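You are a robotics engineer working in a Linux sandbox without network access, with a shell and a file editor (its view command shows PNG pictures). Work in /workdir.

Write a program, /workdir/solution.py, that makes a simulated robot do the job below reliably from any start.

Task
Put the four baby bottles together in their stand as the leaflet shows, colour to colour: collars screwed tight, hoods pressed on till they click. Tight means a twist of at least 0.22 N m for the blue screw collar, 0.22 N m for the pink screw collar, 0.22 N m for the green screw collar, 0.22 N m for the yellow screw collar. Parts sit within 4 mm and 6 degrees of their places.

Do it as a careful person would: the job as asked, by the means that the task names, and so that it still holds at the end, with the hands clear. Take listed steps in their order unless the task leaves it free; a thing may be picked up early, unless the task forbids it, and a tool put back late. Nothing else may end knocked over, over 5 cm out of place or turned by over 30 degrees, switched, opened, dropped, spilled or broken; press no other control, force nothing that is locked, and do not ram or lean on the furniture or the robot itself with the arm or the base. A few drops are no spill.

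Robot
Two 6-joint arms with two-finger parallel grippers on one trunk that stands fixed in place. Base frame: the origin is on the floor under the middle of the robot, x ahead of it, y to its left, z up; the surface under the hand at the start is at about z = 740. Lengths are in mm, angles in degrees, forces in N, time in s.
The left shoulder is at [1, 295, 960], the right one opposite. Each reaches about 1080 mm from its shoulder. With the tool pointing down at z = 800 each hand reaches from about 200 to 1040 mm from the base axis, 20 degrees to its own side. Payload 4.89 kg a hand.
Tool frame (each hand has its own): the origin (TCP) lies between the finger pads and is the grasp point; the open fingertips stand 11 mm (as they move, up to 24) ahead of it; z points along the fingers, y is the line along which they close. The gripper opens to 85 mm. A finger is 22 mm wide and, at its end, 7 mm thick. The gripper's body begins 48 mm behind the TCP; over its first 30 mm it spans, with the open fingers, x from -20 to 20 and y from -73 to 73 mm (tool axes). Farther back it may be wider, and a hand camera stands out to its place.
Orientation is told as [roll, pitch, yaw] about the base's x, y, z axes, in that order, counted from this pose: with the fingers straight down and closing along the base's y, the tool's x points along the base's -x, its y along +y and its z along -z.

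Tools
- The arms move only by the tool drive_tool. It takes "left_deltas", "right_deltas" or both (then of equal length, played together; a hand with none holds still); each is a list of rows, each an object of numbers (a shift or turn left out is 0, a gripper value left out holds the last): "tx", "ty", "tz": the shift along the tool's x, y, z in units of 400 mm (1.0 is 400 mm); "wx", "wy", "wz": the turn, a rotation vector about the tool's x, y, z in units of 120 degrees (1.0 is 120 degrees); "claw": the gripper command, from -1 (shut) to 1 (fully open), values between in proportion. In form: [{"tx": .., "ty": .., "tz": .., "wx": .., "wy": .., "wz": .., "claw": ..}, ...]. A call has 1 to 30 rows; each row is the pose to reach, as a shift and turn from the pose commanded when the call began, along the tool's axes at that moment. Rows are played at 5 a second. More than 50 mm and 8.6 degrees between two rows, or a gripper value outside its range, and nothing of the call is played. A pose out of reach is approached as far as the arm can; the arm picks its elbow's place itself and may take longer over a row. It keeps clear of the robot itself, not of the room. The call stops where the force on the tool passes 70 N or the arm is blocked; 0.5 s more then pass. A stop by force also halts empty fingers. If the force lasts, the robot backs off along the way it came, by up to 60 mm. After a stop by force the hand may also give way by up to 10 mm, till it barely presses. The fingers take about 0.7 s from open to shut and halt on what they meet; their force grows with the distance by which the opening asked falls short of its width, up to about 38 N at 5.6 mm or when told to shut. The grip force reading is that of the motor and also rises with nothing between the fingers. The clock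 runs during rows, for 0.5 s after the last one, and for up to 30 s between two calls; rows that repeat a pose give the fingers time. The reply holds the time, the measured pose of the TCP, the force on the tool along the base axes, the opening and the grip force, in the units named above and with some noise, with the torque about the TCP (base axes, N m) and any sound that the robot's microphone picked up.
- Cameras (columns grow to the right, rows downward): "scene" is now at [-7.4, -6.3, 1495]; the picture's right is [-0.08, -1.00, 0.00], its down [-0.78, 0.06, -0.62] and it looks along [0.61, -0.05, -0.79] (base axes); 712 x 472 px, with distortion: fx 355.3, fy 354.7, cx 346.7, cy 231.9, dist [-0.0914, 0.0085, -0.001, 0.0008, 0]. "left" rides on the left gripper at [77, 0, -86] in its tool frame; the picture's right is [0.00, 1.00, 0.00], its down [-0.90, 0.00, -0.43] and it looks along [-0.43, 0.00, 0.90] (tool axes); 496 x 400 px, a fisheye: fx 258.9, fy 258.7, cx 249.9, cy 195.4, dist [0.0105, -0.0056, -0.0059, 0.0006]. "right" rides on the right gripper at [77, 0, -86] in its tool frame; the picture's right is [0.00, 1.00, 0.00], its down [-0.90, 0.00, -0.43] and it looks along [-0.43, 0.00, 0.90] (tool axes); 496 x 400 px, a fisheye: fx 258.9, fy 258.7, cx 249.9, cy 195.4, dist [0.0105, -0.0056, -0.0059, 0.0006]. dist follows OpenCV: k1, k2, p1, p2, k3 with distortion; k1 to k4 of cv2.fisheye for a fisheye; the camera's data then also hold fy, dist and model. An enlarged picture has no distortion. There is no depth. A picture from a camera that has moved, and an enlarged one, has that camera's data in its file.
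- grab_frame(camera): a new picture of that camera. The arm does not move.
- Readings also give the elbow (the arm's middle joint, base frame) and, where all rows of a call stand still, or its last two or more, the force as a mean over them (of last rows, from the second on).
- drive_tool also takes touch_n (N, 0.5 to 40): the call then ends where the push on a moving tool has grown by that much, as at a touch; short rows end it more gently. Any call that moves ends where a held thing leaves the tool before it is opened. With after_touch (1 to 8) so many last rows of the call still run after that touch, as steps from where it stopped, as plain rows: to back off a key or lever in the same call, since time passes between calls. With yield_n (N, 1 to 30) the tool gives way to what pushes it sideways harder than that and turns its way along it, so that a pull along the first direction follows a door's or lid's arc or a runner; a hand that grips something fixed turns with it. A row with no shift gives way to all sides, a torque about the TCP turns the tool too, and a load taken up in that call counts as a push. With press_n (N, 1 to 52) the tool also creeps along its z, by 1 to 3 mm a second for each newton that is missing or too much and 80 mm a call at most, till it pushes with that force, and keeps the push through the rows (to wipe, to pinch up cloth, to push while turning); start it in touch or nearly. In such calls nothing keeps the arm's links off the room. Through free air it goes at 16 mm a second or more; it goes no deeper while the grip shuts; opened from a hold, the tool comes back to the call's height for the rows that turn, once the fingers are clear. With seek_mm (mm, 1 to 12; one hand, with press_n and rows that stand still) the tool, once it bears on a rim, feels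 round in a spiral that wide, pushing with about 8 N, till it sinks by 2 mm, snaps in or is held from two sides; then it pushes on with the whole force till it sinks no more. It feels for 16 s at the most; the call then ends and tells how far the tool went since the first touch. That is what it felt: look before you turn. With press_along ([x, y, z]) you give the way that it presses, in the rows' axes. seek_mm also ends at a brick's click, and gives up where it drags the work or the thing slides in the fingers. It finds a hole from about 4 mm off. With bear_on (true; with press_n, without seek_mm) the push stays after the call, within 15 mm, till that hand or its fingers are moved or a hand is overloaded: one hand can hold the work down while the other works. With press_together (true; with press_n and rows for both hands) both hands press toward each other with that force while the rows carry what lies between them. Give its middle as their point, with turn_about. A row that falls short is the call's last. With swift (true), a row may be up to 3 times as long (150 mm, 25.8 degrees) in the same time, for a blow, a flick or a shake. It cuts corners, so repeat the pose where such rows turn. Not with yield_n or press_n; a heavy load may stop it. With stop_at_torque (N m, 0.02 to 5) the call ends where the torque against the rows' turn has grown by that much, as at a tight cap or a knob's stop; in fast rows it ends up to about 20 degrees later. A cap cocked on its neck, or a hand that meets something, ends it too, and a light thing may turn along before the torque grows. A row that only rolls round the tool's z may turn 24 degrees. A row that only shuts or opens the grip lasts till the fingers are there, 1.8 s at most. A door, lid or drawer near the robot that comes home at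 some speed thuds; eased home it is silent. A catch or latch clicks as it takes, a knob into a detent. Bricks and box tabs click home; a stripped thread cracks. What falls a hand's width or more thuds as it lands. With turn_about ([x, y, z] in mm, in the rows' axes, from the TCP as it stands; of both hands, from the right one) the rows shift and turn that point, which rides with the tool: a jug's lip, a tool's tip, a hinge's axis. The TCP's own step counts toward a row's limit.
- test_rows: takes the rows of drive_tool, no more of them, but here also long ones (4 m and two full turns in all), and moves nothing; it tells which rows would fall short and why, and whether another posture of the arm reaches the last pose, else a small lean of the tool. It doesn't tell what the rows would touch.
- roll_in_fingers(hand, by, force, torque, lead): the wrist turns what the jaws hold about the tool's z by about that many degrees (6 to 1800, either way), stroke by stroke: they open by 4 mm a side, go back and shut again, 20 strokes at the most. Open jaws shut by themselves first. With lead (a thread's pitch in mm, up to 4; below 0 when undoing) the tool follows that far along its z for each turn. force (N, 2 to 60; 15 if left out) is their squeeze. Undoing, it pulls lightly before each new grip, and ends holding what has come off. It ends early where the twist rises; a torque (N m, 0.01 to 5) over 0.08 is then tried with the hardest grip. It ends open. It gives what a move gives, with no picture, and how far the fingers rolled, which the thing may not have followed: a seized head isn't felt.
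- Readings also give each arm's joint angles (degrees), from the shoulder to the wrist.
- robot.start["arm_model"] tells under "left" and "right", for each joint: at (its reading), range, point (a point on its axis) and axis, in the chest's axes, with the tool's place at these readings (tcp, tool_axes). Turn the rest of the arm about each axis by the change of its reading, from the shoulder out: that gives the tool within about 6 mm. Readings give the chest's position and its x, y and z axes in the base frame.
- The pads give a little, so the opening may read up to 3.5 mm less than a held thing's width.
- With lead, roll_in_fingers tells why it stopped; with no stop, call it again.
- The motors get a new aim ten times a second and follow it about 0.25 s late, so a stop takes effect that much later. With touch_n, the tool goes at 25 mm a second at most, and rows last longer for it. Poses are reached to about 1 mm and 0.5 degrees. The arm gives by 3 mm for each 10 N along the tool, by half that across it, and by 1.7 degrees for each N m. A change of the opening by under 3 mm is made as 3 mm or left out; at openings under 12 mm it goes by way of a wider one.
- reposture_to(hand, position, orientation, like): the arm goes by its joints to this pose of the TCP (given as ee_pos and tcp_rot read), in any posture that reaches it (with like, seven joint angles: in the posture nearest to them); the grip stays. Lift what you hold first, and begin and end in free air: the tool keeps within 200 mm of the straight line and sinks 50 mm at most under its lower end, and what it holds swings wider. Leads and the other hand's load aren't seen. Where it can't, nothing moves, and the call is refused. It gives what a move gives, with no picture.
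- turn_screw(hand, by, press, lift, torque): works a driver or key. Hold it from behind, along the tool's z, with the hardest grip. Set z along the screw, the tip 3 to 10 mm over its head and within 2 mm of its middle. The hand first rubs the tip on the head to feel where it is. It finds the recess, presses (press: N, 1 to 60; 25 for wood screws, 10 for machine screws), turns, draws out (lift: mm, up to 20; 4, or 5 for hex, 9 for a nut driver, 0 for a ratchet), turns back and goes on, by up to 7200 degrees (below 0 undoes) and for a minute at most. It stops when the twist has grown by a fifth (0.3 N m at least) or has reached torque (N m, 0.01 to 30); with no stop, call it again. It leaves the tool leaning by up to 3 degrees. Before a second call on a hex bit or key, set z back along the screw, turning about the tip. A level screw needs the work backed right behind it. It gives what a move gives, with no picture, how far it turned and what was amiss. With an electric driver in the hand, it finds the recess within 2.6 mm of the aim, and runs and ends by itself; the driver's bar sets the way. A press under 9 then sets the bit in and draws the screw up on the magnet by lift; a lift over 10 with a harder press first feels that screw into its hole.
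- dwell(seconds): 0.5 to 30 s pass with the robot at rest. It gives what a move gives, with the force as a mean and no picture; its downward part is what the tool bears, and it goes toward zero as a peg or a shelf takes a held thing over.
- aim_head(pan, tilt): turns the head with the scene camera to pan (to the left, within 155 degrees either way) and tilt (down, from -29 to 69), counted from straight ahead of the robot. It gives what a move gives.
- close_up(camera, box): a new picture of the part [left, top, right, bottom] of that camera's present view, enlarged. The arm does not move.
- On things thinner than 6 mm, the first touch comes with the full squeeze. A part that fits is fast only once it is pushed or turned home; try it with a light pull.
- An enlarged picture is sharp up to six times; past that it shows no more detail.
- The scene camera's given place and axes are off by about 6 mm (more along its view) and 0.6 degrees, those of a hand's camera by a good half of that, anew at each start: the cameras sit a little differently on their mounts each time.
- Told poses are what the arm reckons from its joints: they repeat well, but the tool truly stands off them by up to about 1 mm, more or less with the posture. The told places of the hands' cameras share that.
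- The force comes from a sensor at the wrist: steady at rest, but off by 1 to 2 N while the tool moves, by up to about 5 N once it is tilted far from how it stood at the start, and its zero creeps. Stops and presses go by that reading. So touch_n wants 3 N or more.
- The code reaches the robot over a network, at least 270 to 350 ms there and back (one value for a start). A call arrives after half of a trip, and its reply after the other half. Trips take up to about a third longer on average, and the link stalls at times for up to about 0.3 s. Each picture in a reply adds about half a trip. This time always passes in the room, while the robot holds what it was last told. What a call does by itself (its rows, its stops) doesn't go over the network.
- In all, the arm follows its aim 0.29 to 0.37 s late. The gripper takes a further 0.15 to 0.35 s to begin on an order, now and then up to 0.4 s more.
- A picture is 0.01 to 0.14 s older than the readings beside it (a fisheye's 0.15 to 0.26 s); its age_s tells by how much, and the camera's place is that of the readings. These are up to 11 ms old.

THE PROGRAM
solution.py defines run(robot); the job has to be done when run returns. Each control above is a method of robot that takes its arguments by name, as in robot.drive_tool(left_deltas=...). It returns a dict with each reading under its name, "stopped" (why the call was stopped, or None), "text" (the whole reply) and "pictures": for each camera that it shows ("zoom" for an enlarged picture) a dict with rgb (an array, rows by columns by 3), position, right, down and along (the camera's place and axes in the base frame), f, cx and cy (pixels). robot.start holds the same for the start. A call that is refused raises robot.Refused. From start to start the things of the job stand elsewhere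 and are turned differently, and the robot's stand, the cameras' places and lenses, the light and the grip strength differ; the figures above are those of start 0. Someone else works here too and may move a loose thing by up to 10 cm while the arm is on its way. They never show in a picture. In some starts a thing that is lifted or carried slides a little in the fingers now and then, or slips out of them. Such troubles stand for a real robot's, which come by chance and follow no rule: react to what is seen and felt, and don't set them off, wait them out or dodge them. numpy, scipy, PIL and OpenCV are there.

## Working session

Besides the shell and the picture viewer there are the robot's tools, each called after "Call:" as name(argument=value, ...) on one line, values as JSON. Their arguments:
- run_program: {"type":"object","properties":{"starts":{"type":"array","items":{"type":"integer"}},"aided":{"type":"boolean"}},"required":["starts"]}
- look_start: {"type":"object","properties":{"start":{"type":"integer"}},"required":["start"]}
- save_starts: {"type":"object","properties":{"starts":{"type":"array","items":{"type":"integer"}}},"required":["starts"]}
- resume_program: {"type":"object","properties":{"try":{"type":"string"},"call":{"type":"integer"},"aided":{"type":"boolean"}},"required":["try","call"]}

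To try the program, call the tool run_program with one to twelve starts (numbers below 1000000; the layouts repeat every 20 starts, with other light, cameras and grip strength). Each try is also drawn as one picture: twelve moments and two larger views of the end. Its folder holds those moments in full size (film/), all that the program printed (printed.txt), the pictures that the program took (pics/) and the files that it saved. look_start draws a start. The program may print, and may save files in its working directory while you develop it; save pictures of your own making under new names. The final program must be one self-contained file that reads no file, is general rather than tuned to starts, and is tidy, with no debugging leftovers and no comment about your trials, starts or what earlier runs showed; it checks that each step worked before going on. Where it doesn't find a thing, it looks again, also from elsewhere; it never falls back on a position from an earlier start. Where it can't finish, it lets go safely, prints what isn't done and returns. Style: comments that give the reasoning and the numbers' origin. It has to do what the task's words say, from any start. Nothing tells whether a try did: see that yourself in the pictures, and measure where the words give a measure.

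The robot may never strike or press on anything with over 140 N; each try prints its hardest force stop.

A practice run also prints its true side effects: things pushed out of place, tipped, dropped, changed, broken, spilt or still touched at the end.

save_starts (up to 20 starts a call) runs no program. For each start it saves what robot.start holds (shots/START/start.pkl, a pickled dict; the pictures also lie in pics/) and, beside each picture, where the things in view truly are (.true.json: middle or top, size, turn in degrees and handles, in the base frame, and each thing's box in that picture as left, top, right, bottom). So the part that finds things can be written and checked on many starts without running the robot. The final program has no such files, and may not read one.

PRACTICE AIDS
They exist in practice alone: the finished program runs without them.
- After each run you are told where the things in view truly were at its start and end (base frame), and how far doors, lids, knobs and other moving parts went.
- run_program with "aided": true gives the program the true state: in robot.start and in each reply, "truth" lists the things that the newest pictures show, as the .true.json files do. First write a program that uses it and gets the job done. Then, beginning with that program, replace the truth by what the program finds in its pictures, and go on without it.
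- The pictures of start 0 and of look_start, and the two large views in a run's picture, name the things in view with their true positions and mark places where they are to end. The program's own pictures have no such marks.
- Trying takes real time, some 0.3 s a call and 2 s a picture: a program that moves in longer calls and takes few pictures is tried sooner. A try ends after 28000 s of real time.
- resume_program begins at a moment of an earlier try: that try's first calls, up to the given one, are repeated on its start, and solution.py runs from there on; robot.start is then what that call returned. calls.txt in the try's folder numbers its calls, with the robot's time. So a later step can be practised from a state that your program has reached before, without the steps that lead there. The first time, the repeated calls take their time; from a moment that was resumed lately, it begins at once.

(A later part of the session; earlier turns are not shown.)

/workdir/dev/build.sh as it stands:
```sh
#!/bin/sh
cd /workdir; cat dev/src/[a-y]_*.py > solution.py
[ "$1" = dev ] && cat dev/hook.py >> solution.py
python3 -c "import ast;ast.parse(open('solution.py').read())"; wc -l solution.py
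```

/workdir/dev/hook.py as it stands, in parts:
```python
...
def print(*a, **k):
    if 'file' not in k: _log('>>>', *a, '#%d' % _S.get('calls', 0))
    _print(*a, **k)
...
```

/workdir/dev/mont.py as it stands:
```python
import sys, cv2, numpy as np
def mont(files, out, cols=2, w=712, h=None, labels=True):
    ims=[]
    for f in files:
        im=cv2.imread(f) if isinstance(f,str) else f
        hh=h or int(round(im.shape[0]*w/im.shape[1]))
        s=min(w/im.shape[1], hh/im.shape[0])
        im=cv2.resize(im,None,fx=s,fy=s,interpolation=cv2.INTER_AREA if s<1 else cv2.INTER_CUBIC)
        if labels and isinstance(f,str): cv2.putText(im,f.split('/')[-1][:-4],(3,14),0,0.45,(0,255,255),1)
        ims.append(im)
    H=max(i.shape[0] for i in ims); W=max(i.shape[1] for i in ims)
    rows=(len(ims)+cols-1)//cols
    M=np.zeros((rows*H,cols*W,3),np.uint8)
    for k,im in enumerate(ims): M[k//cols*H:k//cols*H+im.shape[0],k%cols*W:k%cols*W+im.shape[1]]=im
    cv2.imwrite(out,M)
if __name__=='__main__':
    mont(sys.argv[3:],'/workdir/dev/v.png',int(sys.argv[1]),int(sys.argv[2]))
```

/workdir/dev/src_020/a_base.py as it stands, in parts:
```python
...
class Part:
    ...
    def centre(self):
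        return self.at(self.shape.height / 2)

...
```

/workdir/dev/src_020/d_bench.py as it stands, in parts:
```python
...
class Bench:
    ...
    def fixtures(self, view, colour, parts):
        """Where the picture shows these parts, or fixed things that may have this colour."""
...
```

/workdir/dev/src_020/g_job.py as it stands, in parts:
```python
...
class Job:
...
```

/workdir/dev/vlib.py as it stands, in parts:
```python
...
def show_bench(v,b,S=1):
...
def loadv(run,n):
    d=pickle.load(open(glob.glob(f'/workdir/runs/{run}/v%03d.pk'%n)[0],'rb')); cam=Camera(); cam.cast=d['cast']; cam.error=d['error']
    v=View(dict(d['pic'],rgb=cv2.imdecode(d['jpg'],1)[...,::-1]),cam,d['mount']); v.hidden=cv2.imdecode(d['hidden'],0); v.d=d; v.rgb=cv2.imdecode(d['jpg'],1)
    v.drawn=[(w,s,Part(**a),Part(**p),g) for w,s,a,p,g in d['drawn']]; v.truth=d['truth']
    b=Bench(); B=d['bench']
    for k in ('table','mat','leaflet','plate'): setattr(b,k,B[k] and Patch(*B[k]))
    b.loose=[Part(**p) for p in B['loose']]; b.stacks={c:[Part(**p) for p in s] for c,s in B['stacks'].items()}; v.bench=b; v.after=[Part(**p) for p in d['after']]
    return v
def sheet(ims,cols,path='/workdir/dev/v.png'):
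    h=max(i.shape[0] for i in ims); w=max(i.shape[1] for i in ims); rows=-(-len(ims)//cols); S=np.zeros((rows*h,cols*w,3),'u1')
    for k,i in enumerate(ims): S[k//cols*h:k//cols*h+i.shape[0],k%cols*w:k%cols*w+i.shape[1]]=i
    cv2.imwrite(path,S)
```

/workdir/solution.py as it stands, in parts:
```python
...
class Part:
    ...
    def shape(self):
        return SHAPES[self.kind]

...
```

Call:
run_program(starts=[210,211,212,213,214,215,216,217,218,219,224,228])

```text
start 210: the program ran to its end; ended at 1373 s after 584 calls; force stops 0; side effects: none; picture: runs/022_start210/film.png
truly, at the start (base frame, mm): bottle stand middle [540.0, -40.0, 763.0], turned -90.0 degrees; blue baby bottle middle [762.0, 228.0, 790.0], turned 168.0 degrees; air vent middle [342.0, 323.0, 756.0], turned 30.0 degrees; teat middle [343.0, -135.0, 765.0], turned -59.0 degrees; pink baby bottle middle [676.0, -311.0, 797.0], turned -13.0 degrees; air vent middle [355.0, 11.0, 756.0], turned -165.0 degrees; teat middle [339.0, -70.0, 765.0], turned -84.0 degrees; green baby bottle middle [586.0, 258.0, 797.0], turned -144.0 degrees; air vent middle [420.0, -52.0, 756.0], turned -9.0 degrees; teat middle [476.0, 184.0, 765.0], turned 143.0 degrees; yellow baby bottle middle [668.0, -92.0, 797.0], turned -70.0 degrees; air vent middle [356.0, -414.0, 756.0], turned -80.0 degrees; teat middle [486.0, -235.0, 765.0], turned -38.0 degrees; blue screw collar middle [320.0, -235.0, 755.0], turned 160.0 degrees; blue bottle hood middle [664.0, 87.0, 770.0], turned 0.0 degrees; pink screw collar middle [385.0, 145.0, 757.0], turned 33.0 degrees
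truly, at the end (base frame, mm): bottle stand middle [540.0, -39.0, 763.0], turned -90.0 degrees; blue baby bottle middle [540.0, 78.0, 807.0], turned 154.0 degrees; air vent middle [539.0, 0.0, 857.0], turned -1.0 degrees; teat middle [540.0, -156.0, 879.0], turned -74.0 degrees; pink baby bottle middle [539.0, 0.0, 807.0], turned 33.0 degrees; air vent middle [540.0, 79.0, 857.0], turned -134.0 degrees; teat middle [539.0, -78.0, 879.0], turned -99.0 degrees; green baby bottle middle [540.0, -78.0, 807.0], turned -173.0 degrees; air vent middle [540.0, -156.0, 857.0], turned -25.0 degrees; teat middle [540.0, 79.0, 879.0], turned 126.0 degrees; yellow baby bottle middle [540.0, -156.0, 807.0], turned -25.0 degrees; air vent middle [539.0, -78.0, 857.0], turned -48.0 degrees; teat middle [539.0, 0.0, 879.0], turned -10.0 degrees; blue screw collar middle [540.0, 78.0, 857.0], turned -62.0 degrees; blue bottle hood middle [540.0, 78.0, 882.0], turned -14.0 degrees; pink screw collar middle [539.0, 0.0, 857.0], turned -7.0 degrees
60 s: the bottles
184 s: no bottle is in view
240 s: the vents
332 s: the fingers did not get the vent
406 s: the teats
542 s: the collars
The blue collar is tight at 0.32 N m.
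The pink collar is tight at 0.35 N m.
The green collar is tight at 0.49 N m.
The yellow collar is tight at 0.33 N m.
1178 s: the hoods
All four bottles are assembled.

start 211: the program ran to its end; ended at 1285 s after 574 calls; force stops 0; side effects: none; picture: runs/022_start211/film.png
truly, at the start (base frame, mm): bottle stand middle [590.0, -40.0, 763.0], turned -90.0 degrees; blue baby bottle middle [609.0, 235.0, 797.0], turned -36.0 degrees; air vent middle [387.0, 293.0, 756.0], turned -169.0 degrees; teat middle [419.0, -79.0, 765.0], turned 12.0 degrees; pink baby bottle middle [813.0, -267.0, 790.0], turned -164.0 degrees; air vent middle [431.0, 132.0, 756.0], turned -74.0 degrees; teat middle [414.0, -169.0, 765.0], turned 177.0 degrees; green baby bottle middle [695.0, 38.0, 797.0], turned -121.0 degrees; air vent middle [475.0, -436.0, 756.0], turned 153.0 degrees; teat middle [386.0, 33.0, 765.0], turned -13.0 degrees; yellow baby bottle middle [815.0, -393.0, 790.0], turned -69.0 degrees; air vent middle [409.0, -418.0, 756.0], turned 109.0 degrees; teat middle [500.0, -179.0, 765.0], turned -157.0 degrees; blue screw collar middle [465.0, -260.0, 757.0], turned -81.0 degrees; blue bottle hood middle [757.0, 264.0, 767.0], turned 91.0 degrees; pink screw collar middle [584.0, 364.0, 757.0], turned 9.0 degrees
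truly, at the end (base frame, mm): bottle stand middle [589.0, -41.0, 763.0], turned -90.0 degrees; blue baby bottle middle [589.0, 76.0, 807.0], turned -50.0 degrees; air vent middle [589.0, 77.0, 857.0], turned 174.0 degrees; teat middle [589.0, -80.0, 879.0], turned -5.0 degrees; pink baby bottle middle [589.0, -1.0, 807.0], turned -148.0 degrees; air vent middle [589.0, -1.0, 857.0], turned -92.0 degrees; teat middle [589.0, -158.0, 879.0], turned 175.0 degrees; green baby bottle middle [590.0, -80.0, 807.0], turned -105.0 degrees; air vent middle [589.0, -80.0, 857.0], turned -177.0 degrees; teat middle [589.0, 77.0, 879.0], turned 2.0 degrees; yellow baby bottle middle [589.0, -158.0, 807.0], turned -41.0 degrees; air vent middle [590.0, -157.0, 857.0], turned 138.0 degrees; teat middle [589.0, -1.0, 879.0], turned -144.0 degrees; blue screw collar middle [589.0, 76.0, 857.0], turned -67.0 degrees; blue bottle hood middle [589.0, 76.0, 882.0], turned 46.0 degrees; pink screw collar middle [589.0, -1.0, 857.0], turned -70.0 degrees
59 s: the bottles
211 s: the vents
345 s: the teats
474 s: the collars
The blue collar has slid in the fingers; setting it down to take it anew.
The blue collar is tight at 0.34 N m.
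The pink collar is tight at 0.48 N m.
The green collar is tight at 0.40 N m.
The yellow collar is tight at 0.35 N m.
1100 s: the hoods
All four bottles are assembled.

start 212: the program ran to its end; ended at 1393 s after 590 calls; force stops 0; side effects: none; picture: runs/022_start212/film.png
truly, at the start (base frame, mm): bottle stand middle [490.0, 10.0, 763.0], turned -90.0 degrees; blue baby bottle middle [609.0, 332.0, 797.0], turned 147.0 degrees; air vent middle [299.0, 205.0, 756.0], turned 66.0 degrees; teat middle [400.0, 125.0, 765.0], turned 4.0 degrees; pink baby bottle middle [711.0, -312.0, 790.0], turned -82.0 degrees; air vent middle [311.0, 141.0, 756.0], turned 102.0 degrees; teat middle [272.0, -141.0, 763.0], turned 135.0 degrees; green baby bottle middle [516.0, 289.0, 797.0], turned -63.0 degrees; air vent middle [308.0, 80.0, 756.0], turned -9.0 degrees; teat middle [367.0, 36.0, 765.0], turned 76.0 degrees; yellow baby bottle middle [584.0, -280.0, 797.0], turned -67.0 degrees; air vent middle [481.0, -409.0, 753.0], turned -84.0 degrees; teat middle [304.0, -73.0, 765.0], turned -131.0 degrees; blue screw collar middle [349.0, -217.0, 757.0], turned 47.0 degrees; blue bottle hood middle [584.0, 17.0, 770.0], turned -86.0 degrees; pink screw collar middle [389.0, 308.0, 757.0], turned -45.0 degrees
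truly, at the end (base frame, mm): bottle stand middle [489.0, 10.0, 763.0], turned -90.0 degrees; blue baby bottle middle [489.0, 127.0, 807.0], turned 132.0 degrees; air vent middle [488.0, -29.0, 857.0], turned 49.0 degrees; teat middle [489.0, 127.0, 879.0], turned 16.0 degrees; pink baby bottle middle [489.0, 50.0, 807.0], turned -36.0 degrees; air vent middle [489.0, 127.0, 857.0], turned 134.0 degrees; teat middle [489.0, -29.0, 879.0], turned -75.0 degrees; green baby bottle middle [489.0, -29.0, 807.0], turned -123.0 degrees; air vent middle [490.0, 49.0, 857.0], turned -10.0 degrees; teat middle [489.0, 50.0, 879.0], turned 72.0 degrees; yellow baby bottle middle [488.0, -107.0, 807.0], turned -52.0 degrees; air vent middle [488.0, -107.0, 857.0], turned -8.0 degrees; teat middle [488.0, -106.0, 879.0], turned -148.0 degrees; blue screw collar middle [489.0, 127.0, 857.0], turned 58.0 degrees; blue bottle hood middle [489.0, 127.0, 882.0], turned -71.0 degrees; pink screw collar middle [489.0, 50.0, 857.0], turned -115.0 degrees
61 s: the bottles
222 s: the vents
390 s: the teats
558 s: the collars
The blue collar is tight at 0.40 N m.
The pink collar is tight at 0.51 N m.
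The green collar is tight at 0.42 N m.
The yellow collar is tight at 0.45 N m.
1193 s: the hoods
All four bottles are assembled.

start 213: the program ran to its end; ended at 1351 s after 580 calls; force stops 0; side effects: none; picture: runs/022_start213/film.png
truly, at the start (base frame, mm): bottle stand middle [540.0, 10.0, 763.0], turned -90.0 degrees; blue baby bottle middle [767.0, 308.0, 764.0], turned -90.0 degrees; air vent middle [432.0, 349.0, 756.0], turned 151.0 degrees; teat middle [336.0, -101.0, 765.0], turned 130.0 degrees; pink baby bottle middle [631.0, -56.0, 797.0], turned -141.0 degrees; air vent middle [372.0, -4.0, 756.0], turned -3.0 degrees; teat middle [448.0, 22.0, 765.0], turned 88.0 degrees; green baby bottle middle [568.0, 316.0, 797.0], turned 83.0 degrees; air vent middle [377.0, -167.0, 756.0], turned 107.0 degrees; teat middle [443.0, -39.0, 765.0], turned -38.0 degrees; yellow baby bottle middle [554.0, -319.0, 797.0], turned 39.0 degrees; air vent middle [414.0, -304.0, 756.0], turned 115.0 degrees; teat middle [444.0, 187.0, 765.0], turned 23.0 degrees; blue screw collar middle [369.0, -390.0, 757.0], turned 1.0 degrees; blue bottle hood middle [623.0, 229.0, 770.0], turned 145.0 degrees; pink screw collar middle [382.0, 68.0, 757.0], turned -149.0 degrees
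truly, at the end (base frame, mm): bottle stand middle [539.0, 13.0, 763.0], turned -90.0 degrees; blue baby bottle middle [538.0, 129.0, 807.0], turned -115.0 degrees; air vent middle [538.0, 129.0, 857.0], turned 119.0 degrees; teat middle [539.0, -104.0, 879.0], turned 114.0 degrees; pink baby bottle middle [539.0, 52.0, 807.0], turned -109.0 degrees; air vent middle [539.0, 53.0, 857.0], turned 12.0 degrees; teat middle [539.0, 53.0, 879.0], turned 90.0 degrees; green baby bottle middle [539.0, -26.0, 807.0], turned 37.0 degrees; air vent middle [539.0, -26.0, 857.0], turned 136.0 degrees; teat middle [539.0, -26.0, 879.0], turned -40.0 degrees; yellow baby bottle middle [539.0, -104.0, 807.0], turned 54.0 degrees; air vent middle [539.0, -104.0, 857.0], turned 129.0 degrees; teat middle [538.0, 129.0, 879.0], turned 20.0 degrees; blue screw collar middle [538.0, 129.0, 857.0], turned 20.0 degrees; blue bottle hood middle [538.0, 129.0, 882.0], turned 130.0 degrees; pink screw collar middle [539.0, 52.0, 857.0], turned -167.0 degrees
60 s: the bottles
272 s: the vents
406 s: the teats
545 s: the collars
The blue collar is tight at 0.41 N m.
The pink collar is tight at 0.55 N m.
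The green collar is tight at 0.60 N m.
The yellow collar is tight at 0.45 N m.
1149 s: the hoods
All four bottles are assembled.

start 214: the program ran to its end; ended at 1342 s after 564 calls; force stops 0; side effects: none; picture: runs/022_start214/film.png
truly, at the start (base frame, mm): bottle stand middle [740.0, 10.0, 763.0], turned -90.0 degrees; blue baby bottle middle [833.0, 126.0, 797.0], turned -89.0 degrees; air vent middle [538.0, 331.0, 756.0], turned 46.0 degrees; teat middle [547.0, 238.0, 765.0], turned 84.0 degrees; pink baby bottle middle [821.0, -388.0, 797.0], turned -47.0 degrees; air vent middle [710.0, 396.0, 756.0], turned -176.0 degrees; teat middle [550.0, -6.0, 765.0], turned 131.0 degrees; green baby bottle middle [828.0, -16.0, 797.0], turned 2.0 degrees; air vent middle [546.0, -114.0, 756.0], turned -34.0 degrees; teat middle [648.0, 54.0, 765.0], turned -122.0 degrees; yellow baby bottle middle [955.0, -229.0, 790.0], turned 34.0 degrees; air vent middle [611.0, -310.0, 756.0], turned -94.0 degrees; teat middle [615.0, -395.0, 765.0], turned 92.0 degrees; blue screw collar middle [683.0, -251.0, 757.0], turned 165.0 degrees; blue bottle hood middle [828.0, 386.0, 770.0], turned 80.0 degrees; pink screw collar middle [639.0, 252.0, 757.0], turned -168.0 degrees
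truly, at the end (base frame, mm): bottle stand middle [740.0, 9.0, 763.0], turned -90.0 degrees; blue baby bottle middle [740.0, 126.0, 807.0], turned -75.0 degrees; air vent middle [740.0, 127.0, 857.0], turned 28.0 degrees; teat middle [740.0, 127.0, 879.0], turned 65.0 degrees; pink baby bottle middle [740.0, 48.0, 807.0], turned 11.0 degrees; air vent middle [740.0, 47.0, 857.0], turned 153.0 degrees; teat middle [740.0, -108.0, 879.0], turned 112.0 degrees; green baby bottle middle [740.0, -31.0, 807.0], turned 3.0 degrees; air vent middle [740.0, -31.0, 857.0], turned -34.0 degrees; teat middle [740.0, 47.0, 879.0], turned -127.0 degrees; yellow baby bottle middle [740.0, -108.0, 807.0], turned 64.0 degrees; air vent middle [740.0, -108.0, 857.0], turned -78.0 degrees; teat middle [740.0, -30.0, 879.0], turned 120.0 degrees; blue screw collar middle [740.0, 126.0, 857.0], turned 65.0 degrees; blue bottle hood middle [740.0, 126.0, 882.0], turned 64.0 degrees; pink screw collar middle [740.0, 48.0, 857.0], turned 106.0 degrees
62 s: the bottles
221 s: the vents
361 s: the teats
508 s: the collars
The blue collar is tight at 0.46 N m.
The pink collar is tight at 0.44 N m.
The green collar is tight at 0.42 N m.
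The yellow collar is tight at 0.42 N m.
1137 s: the hoods
All four bottles are assembled.

start 215: the program ran to its end; ended at 1374 s after 594 calls; force stops 0; side effects: none; picture: runs/022_start215/film.png
truly, at the start (base frame, mm): bottle stand middle [617.0, -12.0, 763.0], turned 92.0 degrees; blue baby bottle middle [857.0, 259.0, 790.0], turned -87.0 degrees; air vent middle [420.0, 304.0, 756.0], turned 127.0 degrees; teat middle [439.0, 378.0, 763.0], turned 53.0 degrees; pink baby bottle middle [660.0, -396.0, 797.0], turned -44.0 degrees; air vent middle [515.0, -18.0, 756.0], turned 53.0 degrees; teat middle [489.0, 130.0, 765.0], turned 44.0 degrees; green baby bottle middle [632.0, 439.0, 764.0], turned -175.0 degrees; air vent middle [397.0, -416.0, 756.0], turned -97.0 degrees; teat middle [453.0, 18.0, 765.0], turned 10.0 degrees; yellow baby bottle middle [817.0, -381.0, 764.0], turned 91.0 degrees; air vent middle [581.0, -438.0, 756.0], turned -53.0 degrees; teat middle [495.0, -133.0, 765.0], turned 148.0 degrees; blue screw collar middle [504.0, -435.0, 757.0], turned -67.0 degrees; blue bottle hood middle [720.0, -6.0, 770.0], turned 166.0 degrees; pink screw collar middle [395.0, 97.0, 757.0], turned -69.0 degrees
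truly, at the end (base frame, mm): bottle stand middle [617.0, -10.0, 763.0], turned 92.0 degrees; blue baby bottle middle [620.0, -127.0, 807.0], turned -131.0 degrees; air vent middle [613.0, 108.0, 857.0], turned 111.0 degrees; teat middle [613.0, 108.0, 879.0], turned -55.0 degrees; pink baby bottle middle [618.0, -48.0, 807.0], turned 31.0 degrees; air vent middle [616.0, 29.0, 857.0], turned 50.0 degrees; teat middle [616.0, 29.0, 879.0], turned 43.0 degrees; green baby bottle middle [616.0, 28.0, 807.0], turned 95.0 degrees; air vent middle [621.0, -127.0, 857.0], turned -51.0 degrees; teat middle [619.0, -48.0, 879.0], turned -6.0 degrees; yellow baby bottle middle [613.0, 107.0, 807.0], turned 11.0 degrees; air vent middle [619.0, -48.0, 857.0], turned -23.0 degrees; teat middle [621.0, -126.0, 879.0], turned 149.0 degrees; blue screw collar middle [620.0, -127.0, 857.0], turned -56.0 degrees; blue bottle hood middle [620.0, -127.0, 882.0], turned 120.0 degrees; pink screw collar middle [618.0, -48.0, 857.0], turned -102.0 degrees
59 s: the bottles
293 s: the vents
424 s: the teats
568 s: the collars
The blue collar is tight at 0.47 N m.
The pink collar is tight at 0.67 N m.
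The green collar is tight at 0.48 N m.
The yellow collar is tight at 0.40 N m.
1165 s: the hoods
All four bottles are assembled.

start 216: the program ran to its end; ended at 1325 s after 599 calls; force stops 0; side effects: none; picture: runs/022_start216/film.png
truly, at the start (base frame, mm): bottle stand middle [540.0, 10.0, 763.0], turned -90.0 degrees; blue baby bottle middle [639.0, 418.0, 797.0], turned 7.0 degrees; air vent middle [398.0, 192.0, 756.0], turned -40.0 degrees; teat middle [359.0, 91.0, 765.0], turned -54.0 degrees; pink baby bottle middle [664.0, -153.0, 797.0], turned -160.0 degrees; air vent middle [342.0, 267.0, 756.0], turned 119.0 degrees; teat middle [435.0, 277.0, 765.0], turned -112.0 degrees; green baby bottle middle [645.0, -4.0, 797.0], turned -112.0 degrees; air vent middle [324.0, -331.0, 754.0], turned -74.0 degrees; teat middle [375.0, -42.0, 765.0], turned 64.0 degrees; yellow baby bottle middle [780.0, -254.0, 790.0], turned -37.0 degrees; air vent middle [372.0, -204.0, 756.0], turned 129.0 degrees; teat middle [444.0, -137.0, 765.0], turned -9.0 degrees; blue screw collar middle [395.0, -370.0, 757.0], turned 1.0 degrees; blue bottle hood middle [724.0, 394.0, 763.0], turned -18.0 degrees; pink screw collar middle [384.0, 380.0, 757.0], turned 3.0 degrees
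truly, at the end (base frame, mm): bottle stand middle [540.0, 9.0, 763.0], turned -90.0 degrees; blue baby bottle middle [539.0, 126.0, 807.0], turned -52.0 degrees; air vent middle [539.0, 127.0, 857.0], turned -42.0 degrees; teat middle [539.0, 48.0, 879.0], turned -53.0 degrees; pink baby bottle middle [539.0, 48.0, 807.0], turned -129.0 degrees; air vent middle [539.0, 48.0, 857.0], turned 89.0 degrees; teat middle [539.0, 127.0, 879.0], turned -106.0 degrees; green baby bottle middle [540.0, -30.0, 807.0], turned -98.0 degrees; air vent middle [540.0, -29.0, 857.0], turned -43.0 degrees; teat middle [540.0, -29.0, 879.0], turned 61.0 degrees; yellow baby bottle middle [540.0, -108.0, 807.0], turned -21.0 degrees; air vent middle [540.0, -108.0, 857.0], turned 131.0 degrees; teat middle [540.0, -108.0, 879.0], turned -12.0 degrees; blue screw collar middle [539.0, 126.0, 857.0], turned 44.0 degrees; blue bottle hood middle [539.0, 126.0, 882.0], turned -33.0 degrees; pink screw collar middle [539.0, 48.0, 857.0], turned -80.0 degrees
59 s: the bottles
205 s: the vents
362 s: the teats
374 s: the teat is not where it was
510 s: the collars
The pink collar has slid in the fingers; setting it down to take it anew.
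The blue collar is tight at 0.34 N m.
The pink collar is tight at 0.33 N m.
The green collar is tight at 0.46 N m.
The yellow collar is tight at 0.61 N m.
1126 s: the hoods
All four bottles are assembled.

start 217: the program ran to its end; ended at 1353 s after 565 calls; force stops 0; side effects: none; picture: runs/022_start217/film.png
truly, at the start (base frame, mm): bottle stand middle [540.0, -40.0, 763.0], turned -90.0 degrees; blue baby bottle middle [708.0, 431.0, 764.0], turned 158.0 degrees; air vent middle [521.0, 266.0, 756.0], turned 133.0 degrees; teat middle [460.0, 85.0, 765.0], turned 55.0 degrees; pink baby bottle middle [584.0, -245.0, 797.0], turned -124.0 degrees; air vent middle [392.0, 277.0, 756.0], turned 71.0 degrees; teat middle [374.0, 113.0, 765.0], turned -62.0 degrees; green baby bottle middle [572.0, 182.0, 797.0], turned 40.0 degrees; air vent middle [355.0, -257.0, 756.0], turned -46.0 degrees; teat middle [318.0, -2.0, 762.0], turned -41.0 degrees; yellow baby bottle middle [596.0, -360.0, 797.0], turned 147.0 degrees; air vent middle [464.0, -331.0, 756.0], turned 52.0 degrees; teat middle [393.0, -79.0, 765.0], turned 72.0 degrees; blue screw collar middle [321.0, -98.0, 756.0], turned -12.0 degrees; blue bottle hood middle [641.0, 7.0, 770.0], turned -5.0 degrees; pink screw collar middle [460.0, 158.0, 757.0], turned -94.0 degrees
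truly, at the end (base frame, mm): bottle stand middle [539.0, -40.0, 763.0], turned -90.0 degrees; blue baby bottle middle [539.0, 77.0, 807.0], turned 129.0 degrees; air vent middle [539.0, 0.0, 857.0], turned 103.0 degrees; teat middle [539.0, 0.0, 879.0], turned 68.0 degrees; pink baby bottle middle [539.0, -1.0, 807.0], turned -64.0 degrees; air vent middle [539.0, 77.0, 857.0], turned 56.0 degrees; teat middle [539.0, 77.0, 879.0], turned -49.0 degrees; green baby bottle middle [539.0, -79.0, 807.0], turned -5.0 degrees; air vent middle [539.0, -155.0, 857.0], turned -31.0 degrees; teat middle [539.0, -79.0, 879.0], turned -26.0 degrees; yellow baby bottle middle [539.0, -156.0, 807.0], turned -178.0 degrees; air vent middle [539.0, -79.0, 857.0], turned 65.0 degrees; teat middle [539.0, -155.0, 879.0], turned 54.0 degrees; blue screw collar middle [539.0, 77.0, 857.0], turned 1.0 degrees; blue bottle hood middle [539.0, 77.0, 882.0], turned 10.0 degrees; pink screw collar middle [539.0, -1.0, 857.0], turned -145.0 degrees
60 s: the bottles
233 s: the vents
372 s: the teats
514 s: the collars
The blue collar is tight at 0.34 N m.
The pink collar is tight at 0.70 N m.
The green collar is tight at 0.52 N m.
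The yellow collar is tight at 0.43 N m.
1135 s: the hoods
All four bottles are assembled.

start 218: the program ran to its end; ended at 1373 s after 587 calls; force stops 0; side effects: none; picture: runs/022_start218/film.png
truly, at the start (base frame, mm): bottle stand middle [640.0, -90.0, 763.0], turned -90.0 degrees; blue baby bottle middle [865.0, 146.0, 790.0], turned 42.0 degrees; air vent middle [423.0, 75.0, 754.0], turned -101.0 degrees; teat middle [512.0, -208.0, 765.0], turned -117.0 degrees; pink baby bottle middle [727.0, -226.0, 797.0], turned 109.0 degrees; air vent middle [610.0, 137.0, 756.0], turned 164.0 degrees; teat middle [550.0, 161.0, 765.0], turned 62.0 degrees; green baby bottle middle [772.0, -138.0, 797.0], turned -66.0 degrees; air vent middle [560.0, -505.0, 754.0], turned -105.0 degrees; teat middle [432.0, -246.0, 765.0], turned 126.0 degrees; yellow baby bottle middle [674.0, -486.0, 797.0], turned -52.0 degrees; air vent middle [448.0, -424.0, 756.0], turned -114.0 degrees; teat middle [420.0, -112.0, 763.0], turned 81.0 degrees; blue screw collar middle [530.0, -285.0, 757.0], turned -179.0 degrees; blue bottle hood middle [875.0, 232.0, 763.0], turned 151.0 degrees; pink screw collar middle [437.0, -47.0, 757.0], turned 104.0 degrees
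truly, at the end (base frame, mm): bottle stand middle [639.0, -88.0, 763.0], turned -90.0 degrees; blue baby bottle middle [640.0, 28.0, 807.0], turned 103.0 degrees; air vent middle [640.0, 28.0, 857.0], turned -134.0 degrees; teat middle [639.0, -205.0, 879.0], turned -101.0 degrees; pink baby bottle middle [640.0, -49.0, 807.0], turned 154.0 degrees; air vent middle [640.0, -49.0, 857.0], turned 146.0 degrees; teat middle [640.0, 28.0, 879.0], turned 45.0 degrees; green baby bottle middle [640.0, -127.0, 807.0], turned -65.0 degrees; air vent middle [640.0, -127.0, 857.0], turned -39.0 degrees; teat middle [639.0, -128.0, 879.0], turned 140.0 degrees; yellow baby bottle middle [640.0, -205.0, 807.0], turned 9.0 degrees; air vent middle [639.0, -205.0, 857.0], turned -83.0 degrees; teat middle [640.0, -49.0, 879.0], turned 94.0 degrees; blue screw collar middle [640.0, 28.0, 857.0], turned 171.0 degrees; blue bottle hood middle [640.0, 28.0, 882.0], turned 104.0 degrees; pink screw collar middle [640.0, -49.0, 857.0], turned 61.0 degrees
61 s: the bottles
197 s: no bottle is in view
246 s: the vents
413 s: the teats
549 s: the collars
The blue collar is tight at 0.35 N m.
The pink collar is tight at 0.35 N m.
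The green collar is tight at 0.40 N m.
The yellow collar is tight at 0.34 N m.
1170 s: the hoods
All four bottles are assembled.

start 219: the program ran to its end; ended at 1338 s after 553 calls; force stops 0; side effects: none; picture: runs/022_start219/film.png
truly, at the start (base frame, mm): bottle stand middle [590.0, -40.0, 763.0], turned -90.0 degrees; blue baby bottle middle [825.0, 305.0, 790.0], turned 106.0 degrees; air vent middle [371.0, 116.0, 753.0], turned -170.0 degrees; teat middle [581.0, 313.0, 765.0], turned 170.0 degrees; pink baby bottle middle [686.0, -408.0, 797.0], turned 102.0 degrees; air vent middle [480.0, 114.0, 756.0], turned 114.0 degrees; teat middle [501.0, -49.0, 765.0], turned 2.0 degrees; green baby bottle middle [706.0, -63.0, 797.0], turned 71.0 degrees; air vent middle [393.0, -21.0, 756.0], turned -52.0 degrees; teat middle [452.0, -55.0, 765.0], turned -171.0 degrees; yellow baby bottle middle [774.0, -366.0, 790.0], turned -84.0 degrees; air vent middle [522.0, -412.0, 756.0], turned -83.0 degrees; teat middle [409.0, -312.0, 765.0], turned 27.0 degrees; blue screw collar middle [376.0, -232.0, 757.0], turned 89.0 degrees; blue bottle hood middle [665.0, 337.0, 770.0], turned -21.0 degrees; pink screw collar middle [417.0, 221.0, 757.0], turned 54.0 degrees
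truly, at the end (base frame, mm): bottle stand middle [589.0, -41.0, 763.0], turned -90.0 degrees; blue baby bottle middle [589.0, 76.0, 807.0], turned 45.0 degrees; air vent middle [589.0, 75.0, 857.0], turned 173.0 degrees; teat middle [589.0, 75.0, 879.0], turned 153.0 degrees; pink baby bottle middle [589.0, -2.0, 807.0], turned 146.0 degrees; air vent middle [589.0, -2.0, 857.0], turned 128.0 degrees; teat middle [589.0, -2.0, 879.0], turned 1.0 degrees; green baby bottle middle [589.0, -80.0, 807.0], turned 101.0 degrees; air vent middle [589.0, -81.0, 857.0], turned -69.0 degrees; teat middle [589.0, -81.0, 879.0], turned 172.0 degrees; yellow baby bottle middle [589.0, -158.0, 807.0], turned -69.0 degrees; air vent middle [589.0, -158.0, 857.0], turned -54.0 degrees; teat middle [589.0, -158.0, 879.0], turned 42.0 degrees; blue screw collar middle [589.0, 76.0, 857.0], turned 101.0 degrees; blue bottle hood middle [589.0, 76.0, 882.0], turned -66.0 degrees; pink screw collar middle [589.0, -2.0, 857.0], turned 17.0 degrees
61 s: the bottles
227 s: the vents
374 s: the teats
523 s: the collars
The blue collar is tight at 0.47 N m.
The pink collar is tight at 0.34 N m.
The green collar is tight at 0.42 N m.
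The yellow collar is tight at 0.34 N m.
1134 s: the hoods
All four bottles are assembled.

start 224: the program ran to its end; ended at 1492 s after 615 calls; force stops 0; side effects: none; picture: runs/022_start224/film.png
truly, at the start (base frame, mm): bottle stand middle [540.0, 10.0, 763.0], turned -90.0 degrees; blue baby bottle middle [765.0, 269.0, 764.0], turned 93.0 degrees; air vent middle [321.0, 273.0, 753.0], turned 3.0 degrees; teat middle [464.0, 289.0, 765.0], turned -37.0 degrees; pink baby bottle middle [762.0, -376.0, 790.0], turned -89.0 degrees; air vent middle [342.0, -21.0, 756.0], turned 148.0 degrees; teat middle [491.0, 224.0, 765.0], turned 87.0 degrees; green baby bottle middle [773.0, 358.0, 764.0], turned 96.0 degrees; air vent middle [339.0, -326.0, 756.0], turned 155.0 degrees; teat middle [434.0, 46.0, 765.0], turned 138.0 degrees; yellow baby bottle middle [753.0, -261.0, 764.0], turned 87.0 degrees; air vent middle [351.0, -88.0, 756.0], turned -6.0 degrees; teat middle [359.0, 70.0, 765.0], turned 33.0 degrees; blue screw collar middle [364.0, -170.0, 757.0], turned 134.0 degrees; blue bottle hood middle [550.0, 250.0, 770.0], turned -90.0 degrees; pink screw collar middle [328.0, 401.0, 756.0], turned 150.0 degrees
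truly, at the end (base frame, mm): bottle stand middle [539.0, 11.0, 763.0], turned -90.0 degrees; blue baby bottle middle [539.0, 129.0, 807.0], turned 109.0 degrees; air vent middle [539.0, 51.0, 857.0], turned -123.0 degrees; teat middle [539.0, 129.0, 879.0], turned -52.0 degrees; pink baby bottle middle [539.0, 51.0, 807.0], turned -15.0 degrees; air vent middle [539.0, 129.0, 857.0], turned 178.0 degrees; teat middle [539.0, -27.0, 879.0], turned 55.0 degrees; green baby bottle middle [539.0, -28.0, 807.0], turned 17.0 degrees; air vent middle [539.0, -28.0, 857.0], turned -162.0 degrees; teat middle [540.0, -104.0, 879.0], turned 107.0 degrees; yellow baby bottle middle [540.0, -105.0, 807.0], turned 174.0 degrees; air vent middle [540.0, -104.0, 857.0], turned -23.0 degrees; teat middle [539.0, 51.0, 879.0], turned 30.0 degrees; blue screw collar middle [539.0, 129.0, 857.0], turned 126.0 degrees; blue bottle hood middle [539.0, 129.0, 882.0], turned -105.0 degrees; pink screw collar middle [539.0, 51.0, 857.0], turned 102.0 degrees
62 s: the bottles
306 s: the vents
486 s: the teats
622 s: the collars
The blue collar is tight at 0.34 N m.
The pink collar is tight at 0.44 N m.
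The green collar is tight at 0.61 N m.
The yellow collar is tight at 0.45 N m.
1278 s: the hoods
All four bottles are assembled.

start 228: the program ran to its end; ended at 1363 s after 592 calls; force stops 0; side effects: none; picture: runs/022_start228/film.png
truly, at the start (base frame, mm): bottle stand middle [592.0, -67.0, 763.0], turned -90.0 degrees; blue baby bottle middle [703.0, 129.0, 797.0], turned -100.0 degrees; air vent middle [477.0, 293.0, 756.0], turned -7.0 degrees; teat middle [403.0, -204.0, 765.0], turned -87.0 degrees; pink baby bottle middle [685.0, -176.0, 797.0], turned 137.0 degrees; air vent middle [371.0, 316.0, 753.0], turned 10.0 degrees; teat middle [410.0, -144.0, 765.0], turned 102.0 degrees; green baby bottle middle [708.0, 28.0, 797.0], turned -135.0 degrees; air vent middle [396.0, -280.0, 756.0], turned 126.0 degrees; teat middle [473.0, -114.0, 765.0], turned 31.0 degrees; yellow baby bottle middle [713.0, -436.0, 797.0], turned 75.0 degrees; air vent middle [582.0, -456.0, 754.0], turned 164.0 degrees; teat middle [397.0, 128.0, 765.0], turned -62.0 degrees; blue screw collar middle [502.0, -244.0, 757.0], turned 116.0 degrees; blue bottle hood middle [690.0, -93.0, 770.0], turned 2.0 degrees; pink screw collar middle [389.0, 3.0, 757.0], turned 38.0 degrees
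truly, at the end (base frame, mm): bottle stand middle [591.0, -65.0, 763.0], turned -90.0 degrees; blue baby bottle middle [592.0, 52.0, 807.0], turned -145.0 degrees; air vent middle [592.0, 52.0, 857.0], turned -40.0 degrees; teat middle [591.0, -181.0, 879.0], turned -111.0 degrees; pink baby bottle middle [591.0, -26.0, 807.0], turned 152.0 degrees; air vent middle [592.0, -26.0, 857.0], turned -22.0 degrees; teat middle [591.0, -105.0, 879.0], turned 98.0 degrees; green baby bottle middle [591.0, -104.0, 807.0], turned -123.0 degrees; air vent middle [591.0, -182.0, 857.0], turned 132.0 degrees; teat middle [592.0, -26.0, 879.0], turned 44.0 degrees; yellow baby bottle middle [591.0, -181.0, 807.0], turned 97.0 degrees; air vent middle [591.0, -105.0, 857.0], turned 84.0 degrees; teat middle [592.0, 52.0, 879.0], turned -63.0 degrees; blue screw collar middle [592.0, 52.0, 857.0], turned 131.0 degrees; blue bottle hood middle [592.0, 52.0, 882.0], turned -88.0 degrees; pink screw collar middle [591.0, -26.0, 857.0], turned 13.0 degrees
61 s: the bottles
219 s: the vents
418 s: the teats
553 s: the collars
The blue collar is tight at 0.34 N m.
The pink collar is tight at 0.35 N m.
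The green collar is tight at 0.34 N m.
The yellow collar is tight at 0.47 N m.
1156 s: the hoods
All four bottles are assembled.
```

```bash
cd /workdir; cp solution.py dev/final_022.py; rm -rf dev/src_022; cp -r dev/src dev/src_022; ls runs/022_start210/pics | tail -5; ls runs/022_start210/pics | wc -l; cat > dev/ends.py <<'EOF'
import cv2,glob,sys,numpy as np
ims=[]
for r in sorted(glob.glob('/workdir/runs/%s*'%sys.argv[1])):
    im=cv2.imread(sorted(glob.glob(r+'/film/*.png'))[-1]); h=cv2.cvtColor(cv2.GaussianBlur(im,(0,0),1),cv2.COLOR_BGR2HSV)
    m=((h[...,0]>45)&(h[...,0]<85)&(h[...,1]>90)&(h[...,2]>50)).astype('u1'); m[:,:im.shape[1]//4]=0
    n,l,s,c=cv2.connectedComponentsWithStats(m); x,y=c[1+s[1:,4].argmax()]; k=420/(im.shape[1]*0.27)
    o=cv2.warpAffine(im,np.float32([[k,0,210-k*x],[0,k,125-k*y]]),(420,240),flags=cv2.INTER_CUBIC)
    cv2.putText(o,r[-3:],(4,20),0,.7,(0,0,255),2); ims.append(o)
while len(ims)%3: ims.append(ims[0]*0)
cv2.imwrite('/workdir/dev/v.png',np.vstack([np.hstack(ims[i:i+3]) for i in range(0,len(ims),3)])); print(im.shape)
EOF
python3 dev/ends.py 022
```

```text
629_zoom.png
636_zoom.json
636_zoom.png
638_zoom.json
638_zoom.png
312
(400, 640, 3)
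```

View /workdir/dev/v.png

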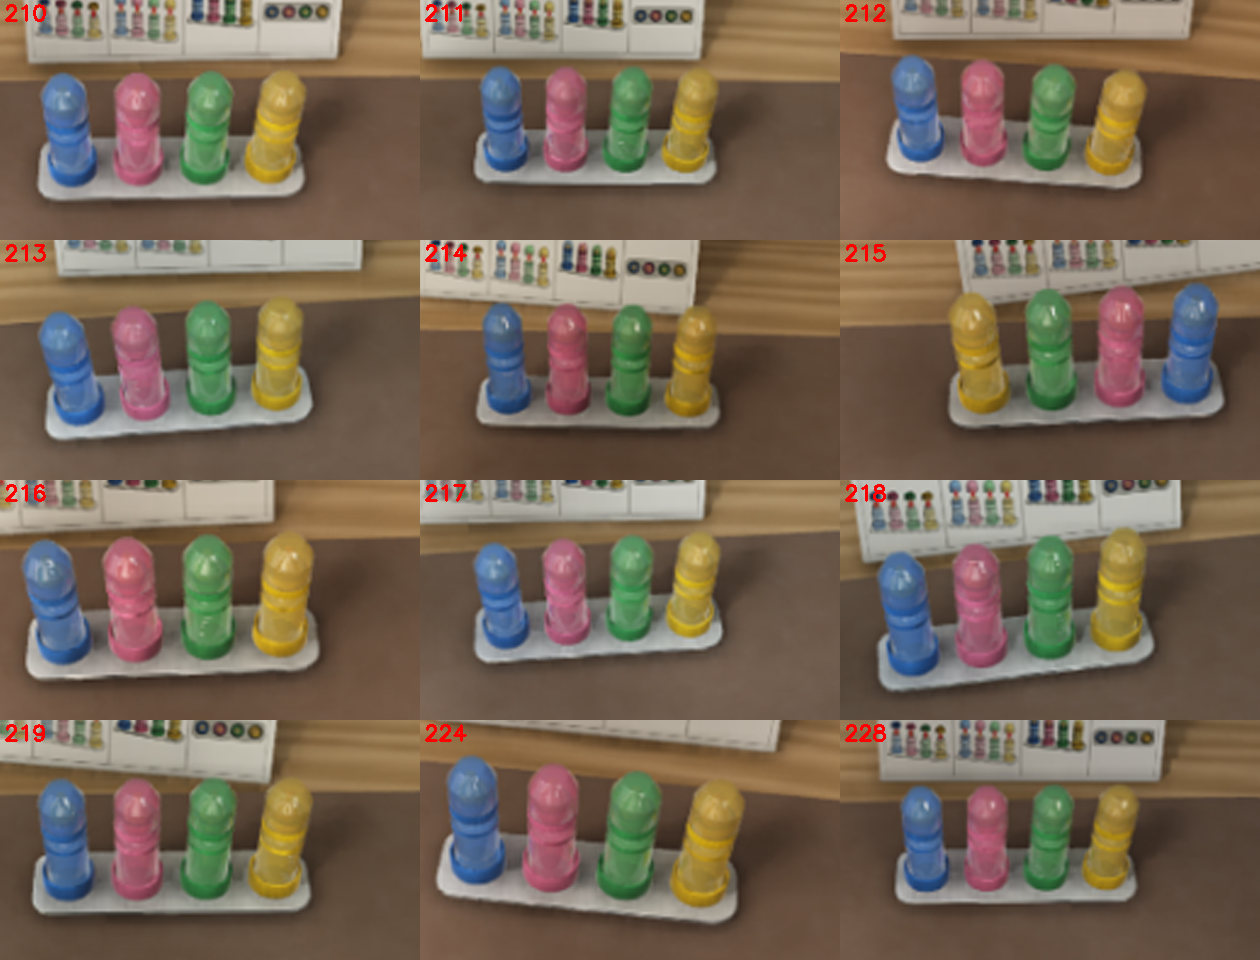

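```bash
cd /workdir; cat >> dev/hook.py <<'EOF'

# ---- stop early
STOP_AT = "teat"
_na = Job.next_action
def _na2(self):
    a = _na(self)
    return None if a and a[1] == STOP_AT else a
Job.next_action = _na2
EOF
dev/build.sh dev
```

```text
2294 solution.py
```

Call:
run_program(starts=[210,218], aided=true)

```text
start 210: the program ran to its end; ended at 395 s after 190 calls; force stops 0; side effects: none; picture: runs/023_start210/film.png
truly, at the start (base frame, mm): bottle stand middle [540.0, -40.0, 763.0], turned -90.0 degrees; blue baby bottle middle [762.0, 228.0, 790.0], turned 168.0 degrees; air vent middle [342.0, 323.0, 756.0], turned 30.0 degrees; teat middle [343.0, -135.0, 765.0], turned -59.0 degrees; pink baby bottle middle [676.0, -311.0, 797.0], turned -13.0 degrees; air vent middle [355.0, 11.0, 756.0], turned -165.0 degrees; teat middle [339.0, -70.0, 765.0], turned -84.0 degrees; green baby bottle middle [586.0, 258.0, 797.0], turned -144.0 degrees; air vent middle [420.0, -52.0, 756.0], turned -9.0 degrees; teat middle [476.0, 184.0, 765.0], turned 143.0 degrees; yellow baby bottle middle [668.0, -92.0, 797.0], turned -70.0 degrees; air vent middle [356.0, -414.0, 756.0], turned -80.0 degrees; teat middle [486.0, -235.0, 765.0], turned -38.0 degrees; blue screw collar middle [320.0, -235.0, 755.0], turned 160.0 degrees; blue bottle hood middle [664.0, 87.0, 770.0], turned 0.0 degrees; pink screw collar middle [385.0, 145.0, 757.0], turned 33.0 degrees
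truly, at the end (base frame, mm): bottle stand middle [540.0, -40.0, 763.0], turned -90.0 degrees; blue baby bottle middle [539.0, 77.0, 807.0], turned 153.0 degrees; air vent middle [540.0, -1.0, 857.0], turned 0.0 degrees; teat middle [343.0, -135.0, 765.0], turned -59.0 degrees; pink baby bottle middle [540.0, -1.0, 807.0], turned 32.0 degrees; air vent middle [539.0, 78.0, 857.0], turned -151.0 degrees; teat middle [339.0, -70.0, 765.0], turned -84.0 degrees; green baby bottle middle [539.0, -79.0, 807.0], turned -174.0 degrees; air vent middle [540.0, -157.0, 857.0], turned -26.0 degrees; teat middle [476.0, 184.0, 765.0], turned 143.0 degrees; yellow baby bottle middle [540.0, -157.0, 807.0], turned -25.0 degrees; air vent middle [539.0, -79.0, 857.0], turned -34.0 degrees; teat middle [486.0, -235.0, 765.0], turned -38.0 degrees; blue screw collar middle [320.0, -235.0, 755.0], turned 160.0 degrees; blue bottle hood middle [664.0, 87.0, 770.0], turned 0.0 degrees; pink screw collar middle [385.0, 145.0, 757.0], turned 33.0 degrees
64 s: the bottles
189 s: no bottle is in view
245 s: the vents
Not done: blue teat not in place; pink teat not in place; green teat not in place; yellow teat not in place; blue collar not in place; pink collar not in place; green collar not in place; yellow collar not in place; blue hood not in place; pink hood not in place; green hood not in place; yellow hood not in place; blue collar not tight; pink collar not tight; green collar not tight; yellow collar not tight; blue hood not clicked; pink hood not clicked; green hood not clicked; yellow hood not clicked

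start 218: the program ran to its end; ended at 429 s after 201 calls; force stops 0; side effects: none; picture: runs/023_start218/film.png
truly, at the start (base frame, mm): bottle stand middle [640.0, -90.0, 763.0], turned -90.0 degrees; blue baby bottle middle [865.0, 146.0, 790.0], turned 42.0 degrees; air vent middle [423.0, 75.0, 754.0], turned -101.0 degrees; teat middle [512.0, -208.0, 765.0], turned -117.0 degrees; pink baby bottle middle [727.0, -226.0, 797.0], turned 109.0 degrees; air vent middle [610.0, 137.0, 756.0], turned 164.0 degrees; teat middle [550.0, 161.0, 765.0], turned 62.0 degrees; green baby bottle middle [772.0, -138.0, 797.0], turned -66.0 degrees; air vent middle [560.0, -505.0, 754.0], turned -105.0 degrees; teat middle [432.0, -246.0, 765.0], turned 126.0 degrees; yellow baby bottle middle [674.0, -486.0, 797.0], turned -52.0 degrees; air vent middle [448.0, -424.0, 756.0], turned -114.0 degrees; teat middle [420.0, -112.0, 763.0], turned 81.0 degrees; blue screw collar middle [530.0, -285.0, 757.0], turned -179.0 degrees; blue bottle hood middle [875.0, 232.0, 763.0], turned 151.0 degrees; pink screw collar middle [437.0, -47.0, 757.0], turned 104.0 degrees
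truly, at the end (base frame, mm): bottle stand middle [640.0, -90.0, 763.0], turned -90.0 degrees; blue baby bottle middle [640.0, 27.0, 807.0], turned 102.0 degrees; air vent middle [640.0, 27.0, 857.0], turned -129.0 degrees; teat middle [512.0, -208.0, 765.0], turned -117.0 degrees; pink baby bottle middle [640.0, -51.0, 807.0], turned 170.0 degrees; air vent middle [640.0, -51.0, 857.0], turned 148.0 degrees; teat middle [550.0, 161.0, 765.0], turned 62.0 degrees; green baby bottle middle [640.0, -129.0, 807.0], turned -67.0 degrees; air vent middle [639.0, -129.0, 857.0], turned -44.0 degrees; teat middle [432.0, -246.0, 765.0], turned 126.0 degrees; yellow baby bottle middle [640.0, -206.0, 807.0], turned 9.0 degrees; air vent middle [640.0, -207.0, 857.0], turned -83.0 degrees; teat middle [420.0, -111.0, 763.0], turned 82.0 degrees; blue screw collar middle [530.0, -285.0, 757.0], turned -179.0 degrees; blue bottle hood middle [875.0, 232.0, 763.0], turned 151.0 degrees; pink screw collar middle [437.0, -47.0, 757.0], turned 104.0 degrees
63 s: the bottles
200 s: no bottle is in view
250 s: the vents
Not done: blue teat not in place; pink teat not in place; green teat not in place; yellow teat not in place; blue collar not in place; pink collar not in place; green collar not in place; yellow collar not in place; blue hood not in place; pink hood not in place; green hood not in place; yellow hood not in place; blue collar not tight; pink collar not tight; green collar not tight; yellow collar not tight; blue hood not clicked; pink hood not clicked; green hood not clicked; yellow hood not clicked
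```

```bash
cd /workdir; cp dev/final_022.py solution.py; for s in 210 218; do grep -E "update|>>>" runs/023_start$s/log.txt | cut -c1-150 | head -26; echo; done
```

```text
6 update v2 n=13 {'teat': 3, 'vent': 3} 
6 update v3 n=19 {} 
64 >>> 64 s: the bottles #24
70 update v13 n=13 {'teat': 3, 'vent': 3} 
70 update v14 n=19 {} 
76 update v15 n=19 {} 
118 update v20 n=18 {} 
159 update v25 n=17 {} 
189 >>> 189 s: no bottle is in view #83
198 update v31 n=16 {} 
198 update v32 n=16 {} 
206 update v33 n=16 {} 
210 update v34 n=17 {} 
214 update v35 n=17 {} 
245 >>> 245 s: the vents #111
251 update v40 n=16 {} 
251 update v41 n=16 {} 
257 update v42 n=16 {} 
293 update v47 n=15 {'vent': 3} 
328 update v52 n=14 {'vent': 2} 
363 update v57 n=13 {'vent': 1} 
395 >>> Not done: blue teat not in place; pink teat not in place; green teat not in place; yellow teat not in place; blue collar not in place; pink co

6 update v2 n=15 {'green bottle*': 1, 'vent': 2} 
6 update v3 n=20 {'green bottle*': 1, 'vent': 3, 'vent*': 1} 
63 >>> 63 s: the bottles #24
69 update v13 n=15 {'green bottle*': 1, 'vent': 2} 
69 update v14 n=20 {'green bottle*': 1, 'vent': 3, 'vent*': 1} 
80 update v15 n=20 {'green bottle*': 1, 'vent': 3, 'vent*': 1} 
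125 update v20 n=19 {'pink collar': 2} 
169 update v25 n=18 {'pink collar': 2} 
200 >>> 200 s: no bottle is in view #84
209 update v31 n=18 {'pink collar': 2} 
209 update v32 n=18 {'pink collar': 2, 'vent': 3, 'vent*': 1} 
218 update v33 n=17 {'vent': 3, 'vent*': 1} 
250 >>> 250 s: the vents #108
256 update v38 n=16 {'vent': 3, 'vent*': 1} 
256 update v39 n=16 {'vent': 3, 'vent*': 1} 
261 update v40 n=16 {'pink collar': 2} 
293 update v45 n=15 {'vent': 3} 
328 update v49 n=15 {'vent': 3} 
364 update v54 n=14 {'vent': 2} 
396 update v59 n=13 {'vent': 1} 
429 >>> Not done: blue teat not in place; pink teat not in place; green teat not in place; yellow teat not in place; blue collar not in place; pink co
```

```bash
cd /workdir; export OMP_NUM_THREADS=1; cat > /tmp/q.py <<'EOF'
exec(open('/workdir/dev/vlib.py').read())
ims=[]
for r,n in (('023_start210',13),('023_start210',32),('023_start218',13),('023_start218',15)):
    v=loadv(r,n); b=v.bench; m=b.fixtures(v,'blue',[]); b.loose=v.after
    im=show_bench(v,b); im[m>0]=im[m>0]*0.6+np.array([0,0,70]); ims.append(cv2.resize(im,(640,int(640*im.shape[0]/im.shape[1])))[:430])
    print(r,n,[(str(p),p.centre.round(),int(p.tilt)) for p in v.after if p.colour=='blue'],b.leaflet.centre,b.leaflet.heading)
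sheet(ims,2)
EOF
python3 /tmp/q.py
```

```text
023_start210 13 [('blue bottle', array([760., 229., 790.]), 0), ('blue hood', array([663.,  87., 770.]), 0)] [799.99 -60.01] 1
023_start210 32 [('blue hood', array([664.,  86., 770.]), 0), ('blue collar', array([ 323., -237.,  750.]), 0)] [799.99 -60.01] 1
023_start218 13 [('blue bottle', array([864., 146., 790.]), 0), ('blue hood', array([875., 233., 763.]), 0), ('blue collar', array([ 532., -287.,  758.]), 0)] [ 896.   -124.85] 0
023_start218 15 [('blue bottle', array([864., 146., 790.]), 0), ('blue hood', array([875., 233., 763.]), 0), ('blue collar', array([ 531., -286.,  758.]), 0)] [ 896.   -124.85] 0
```

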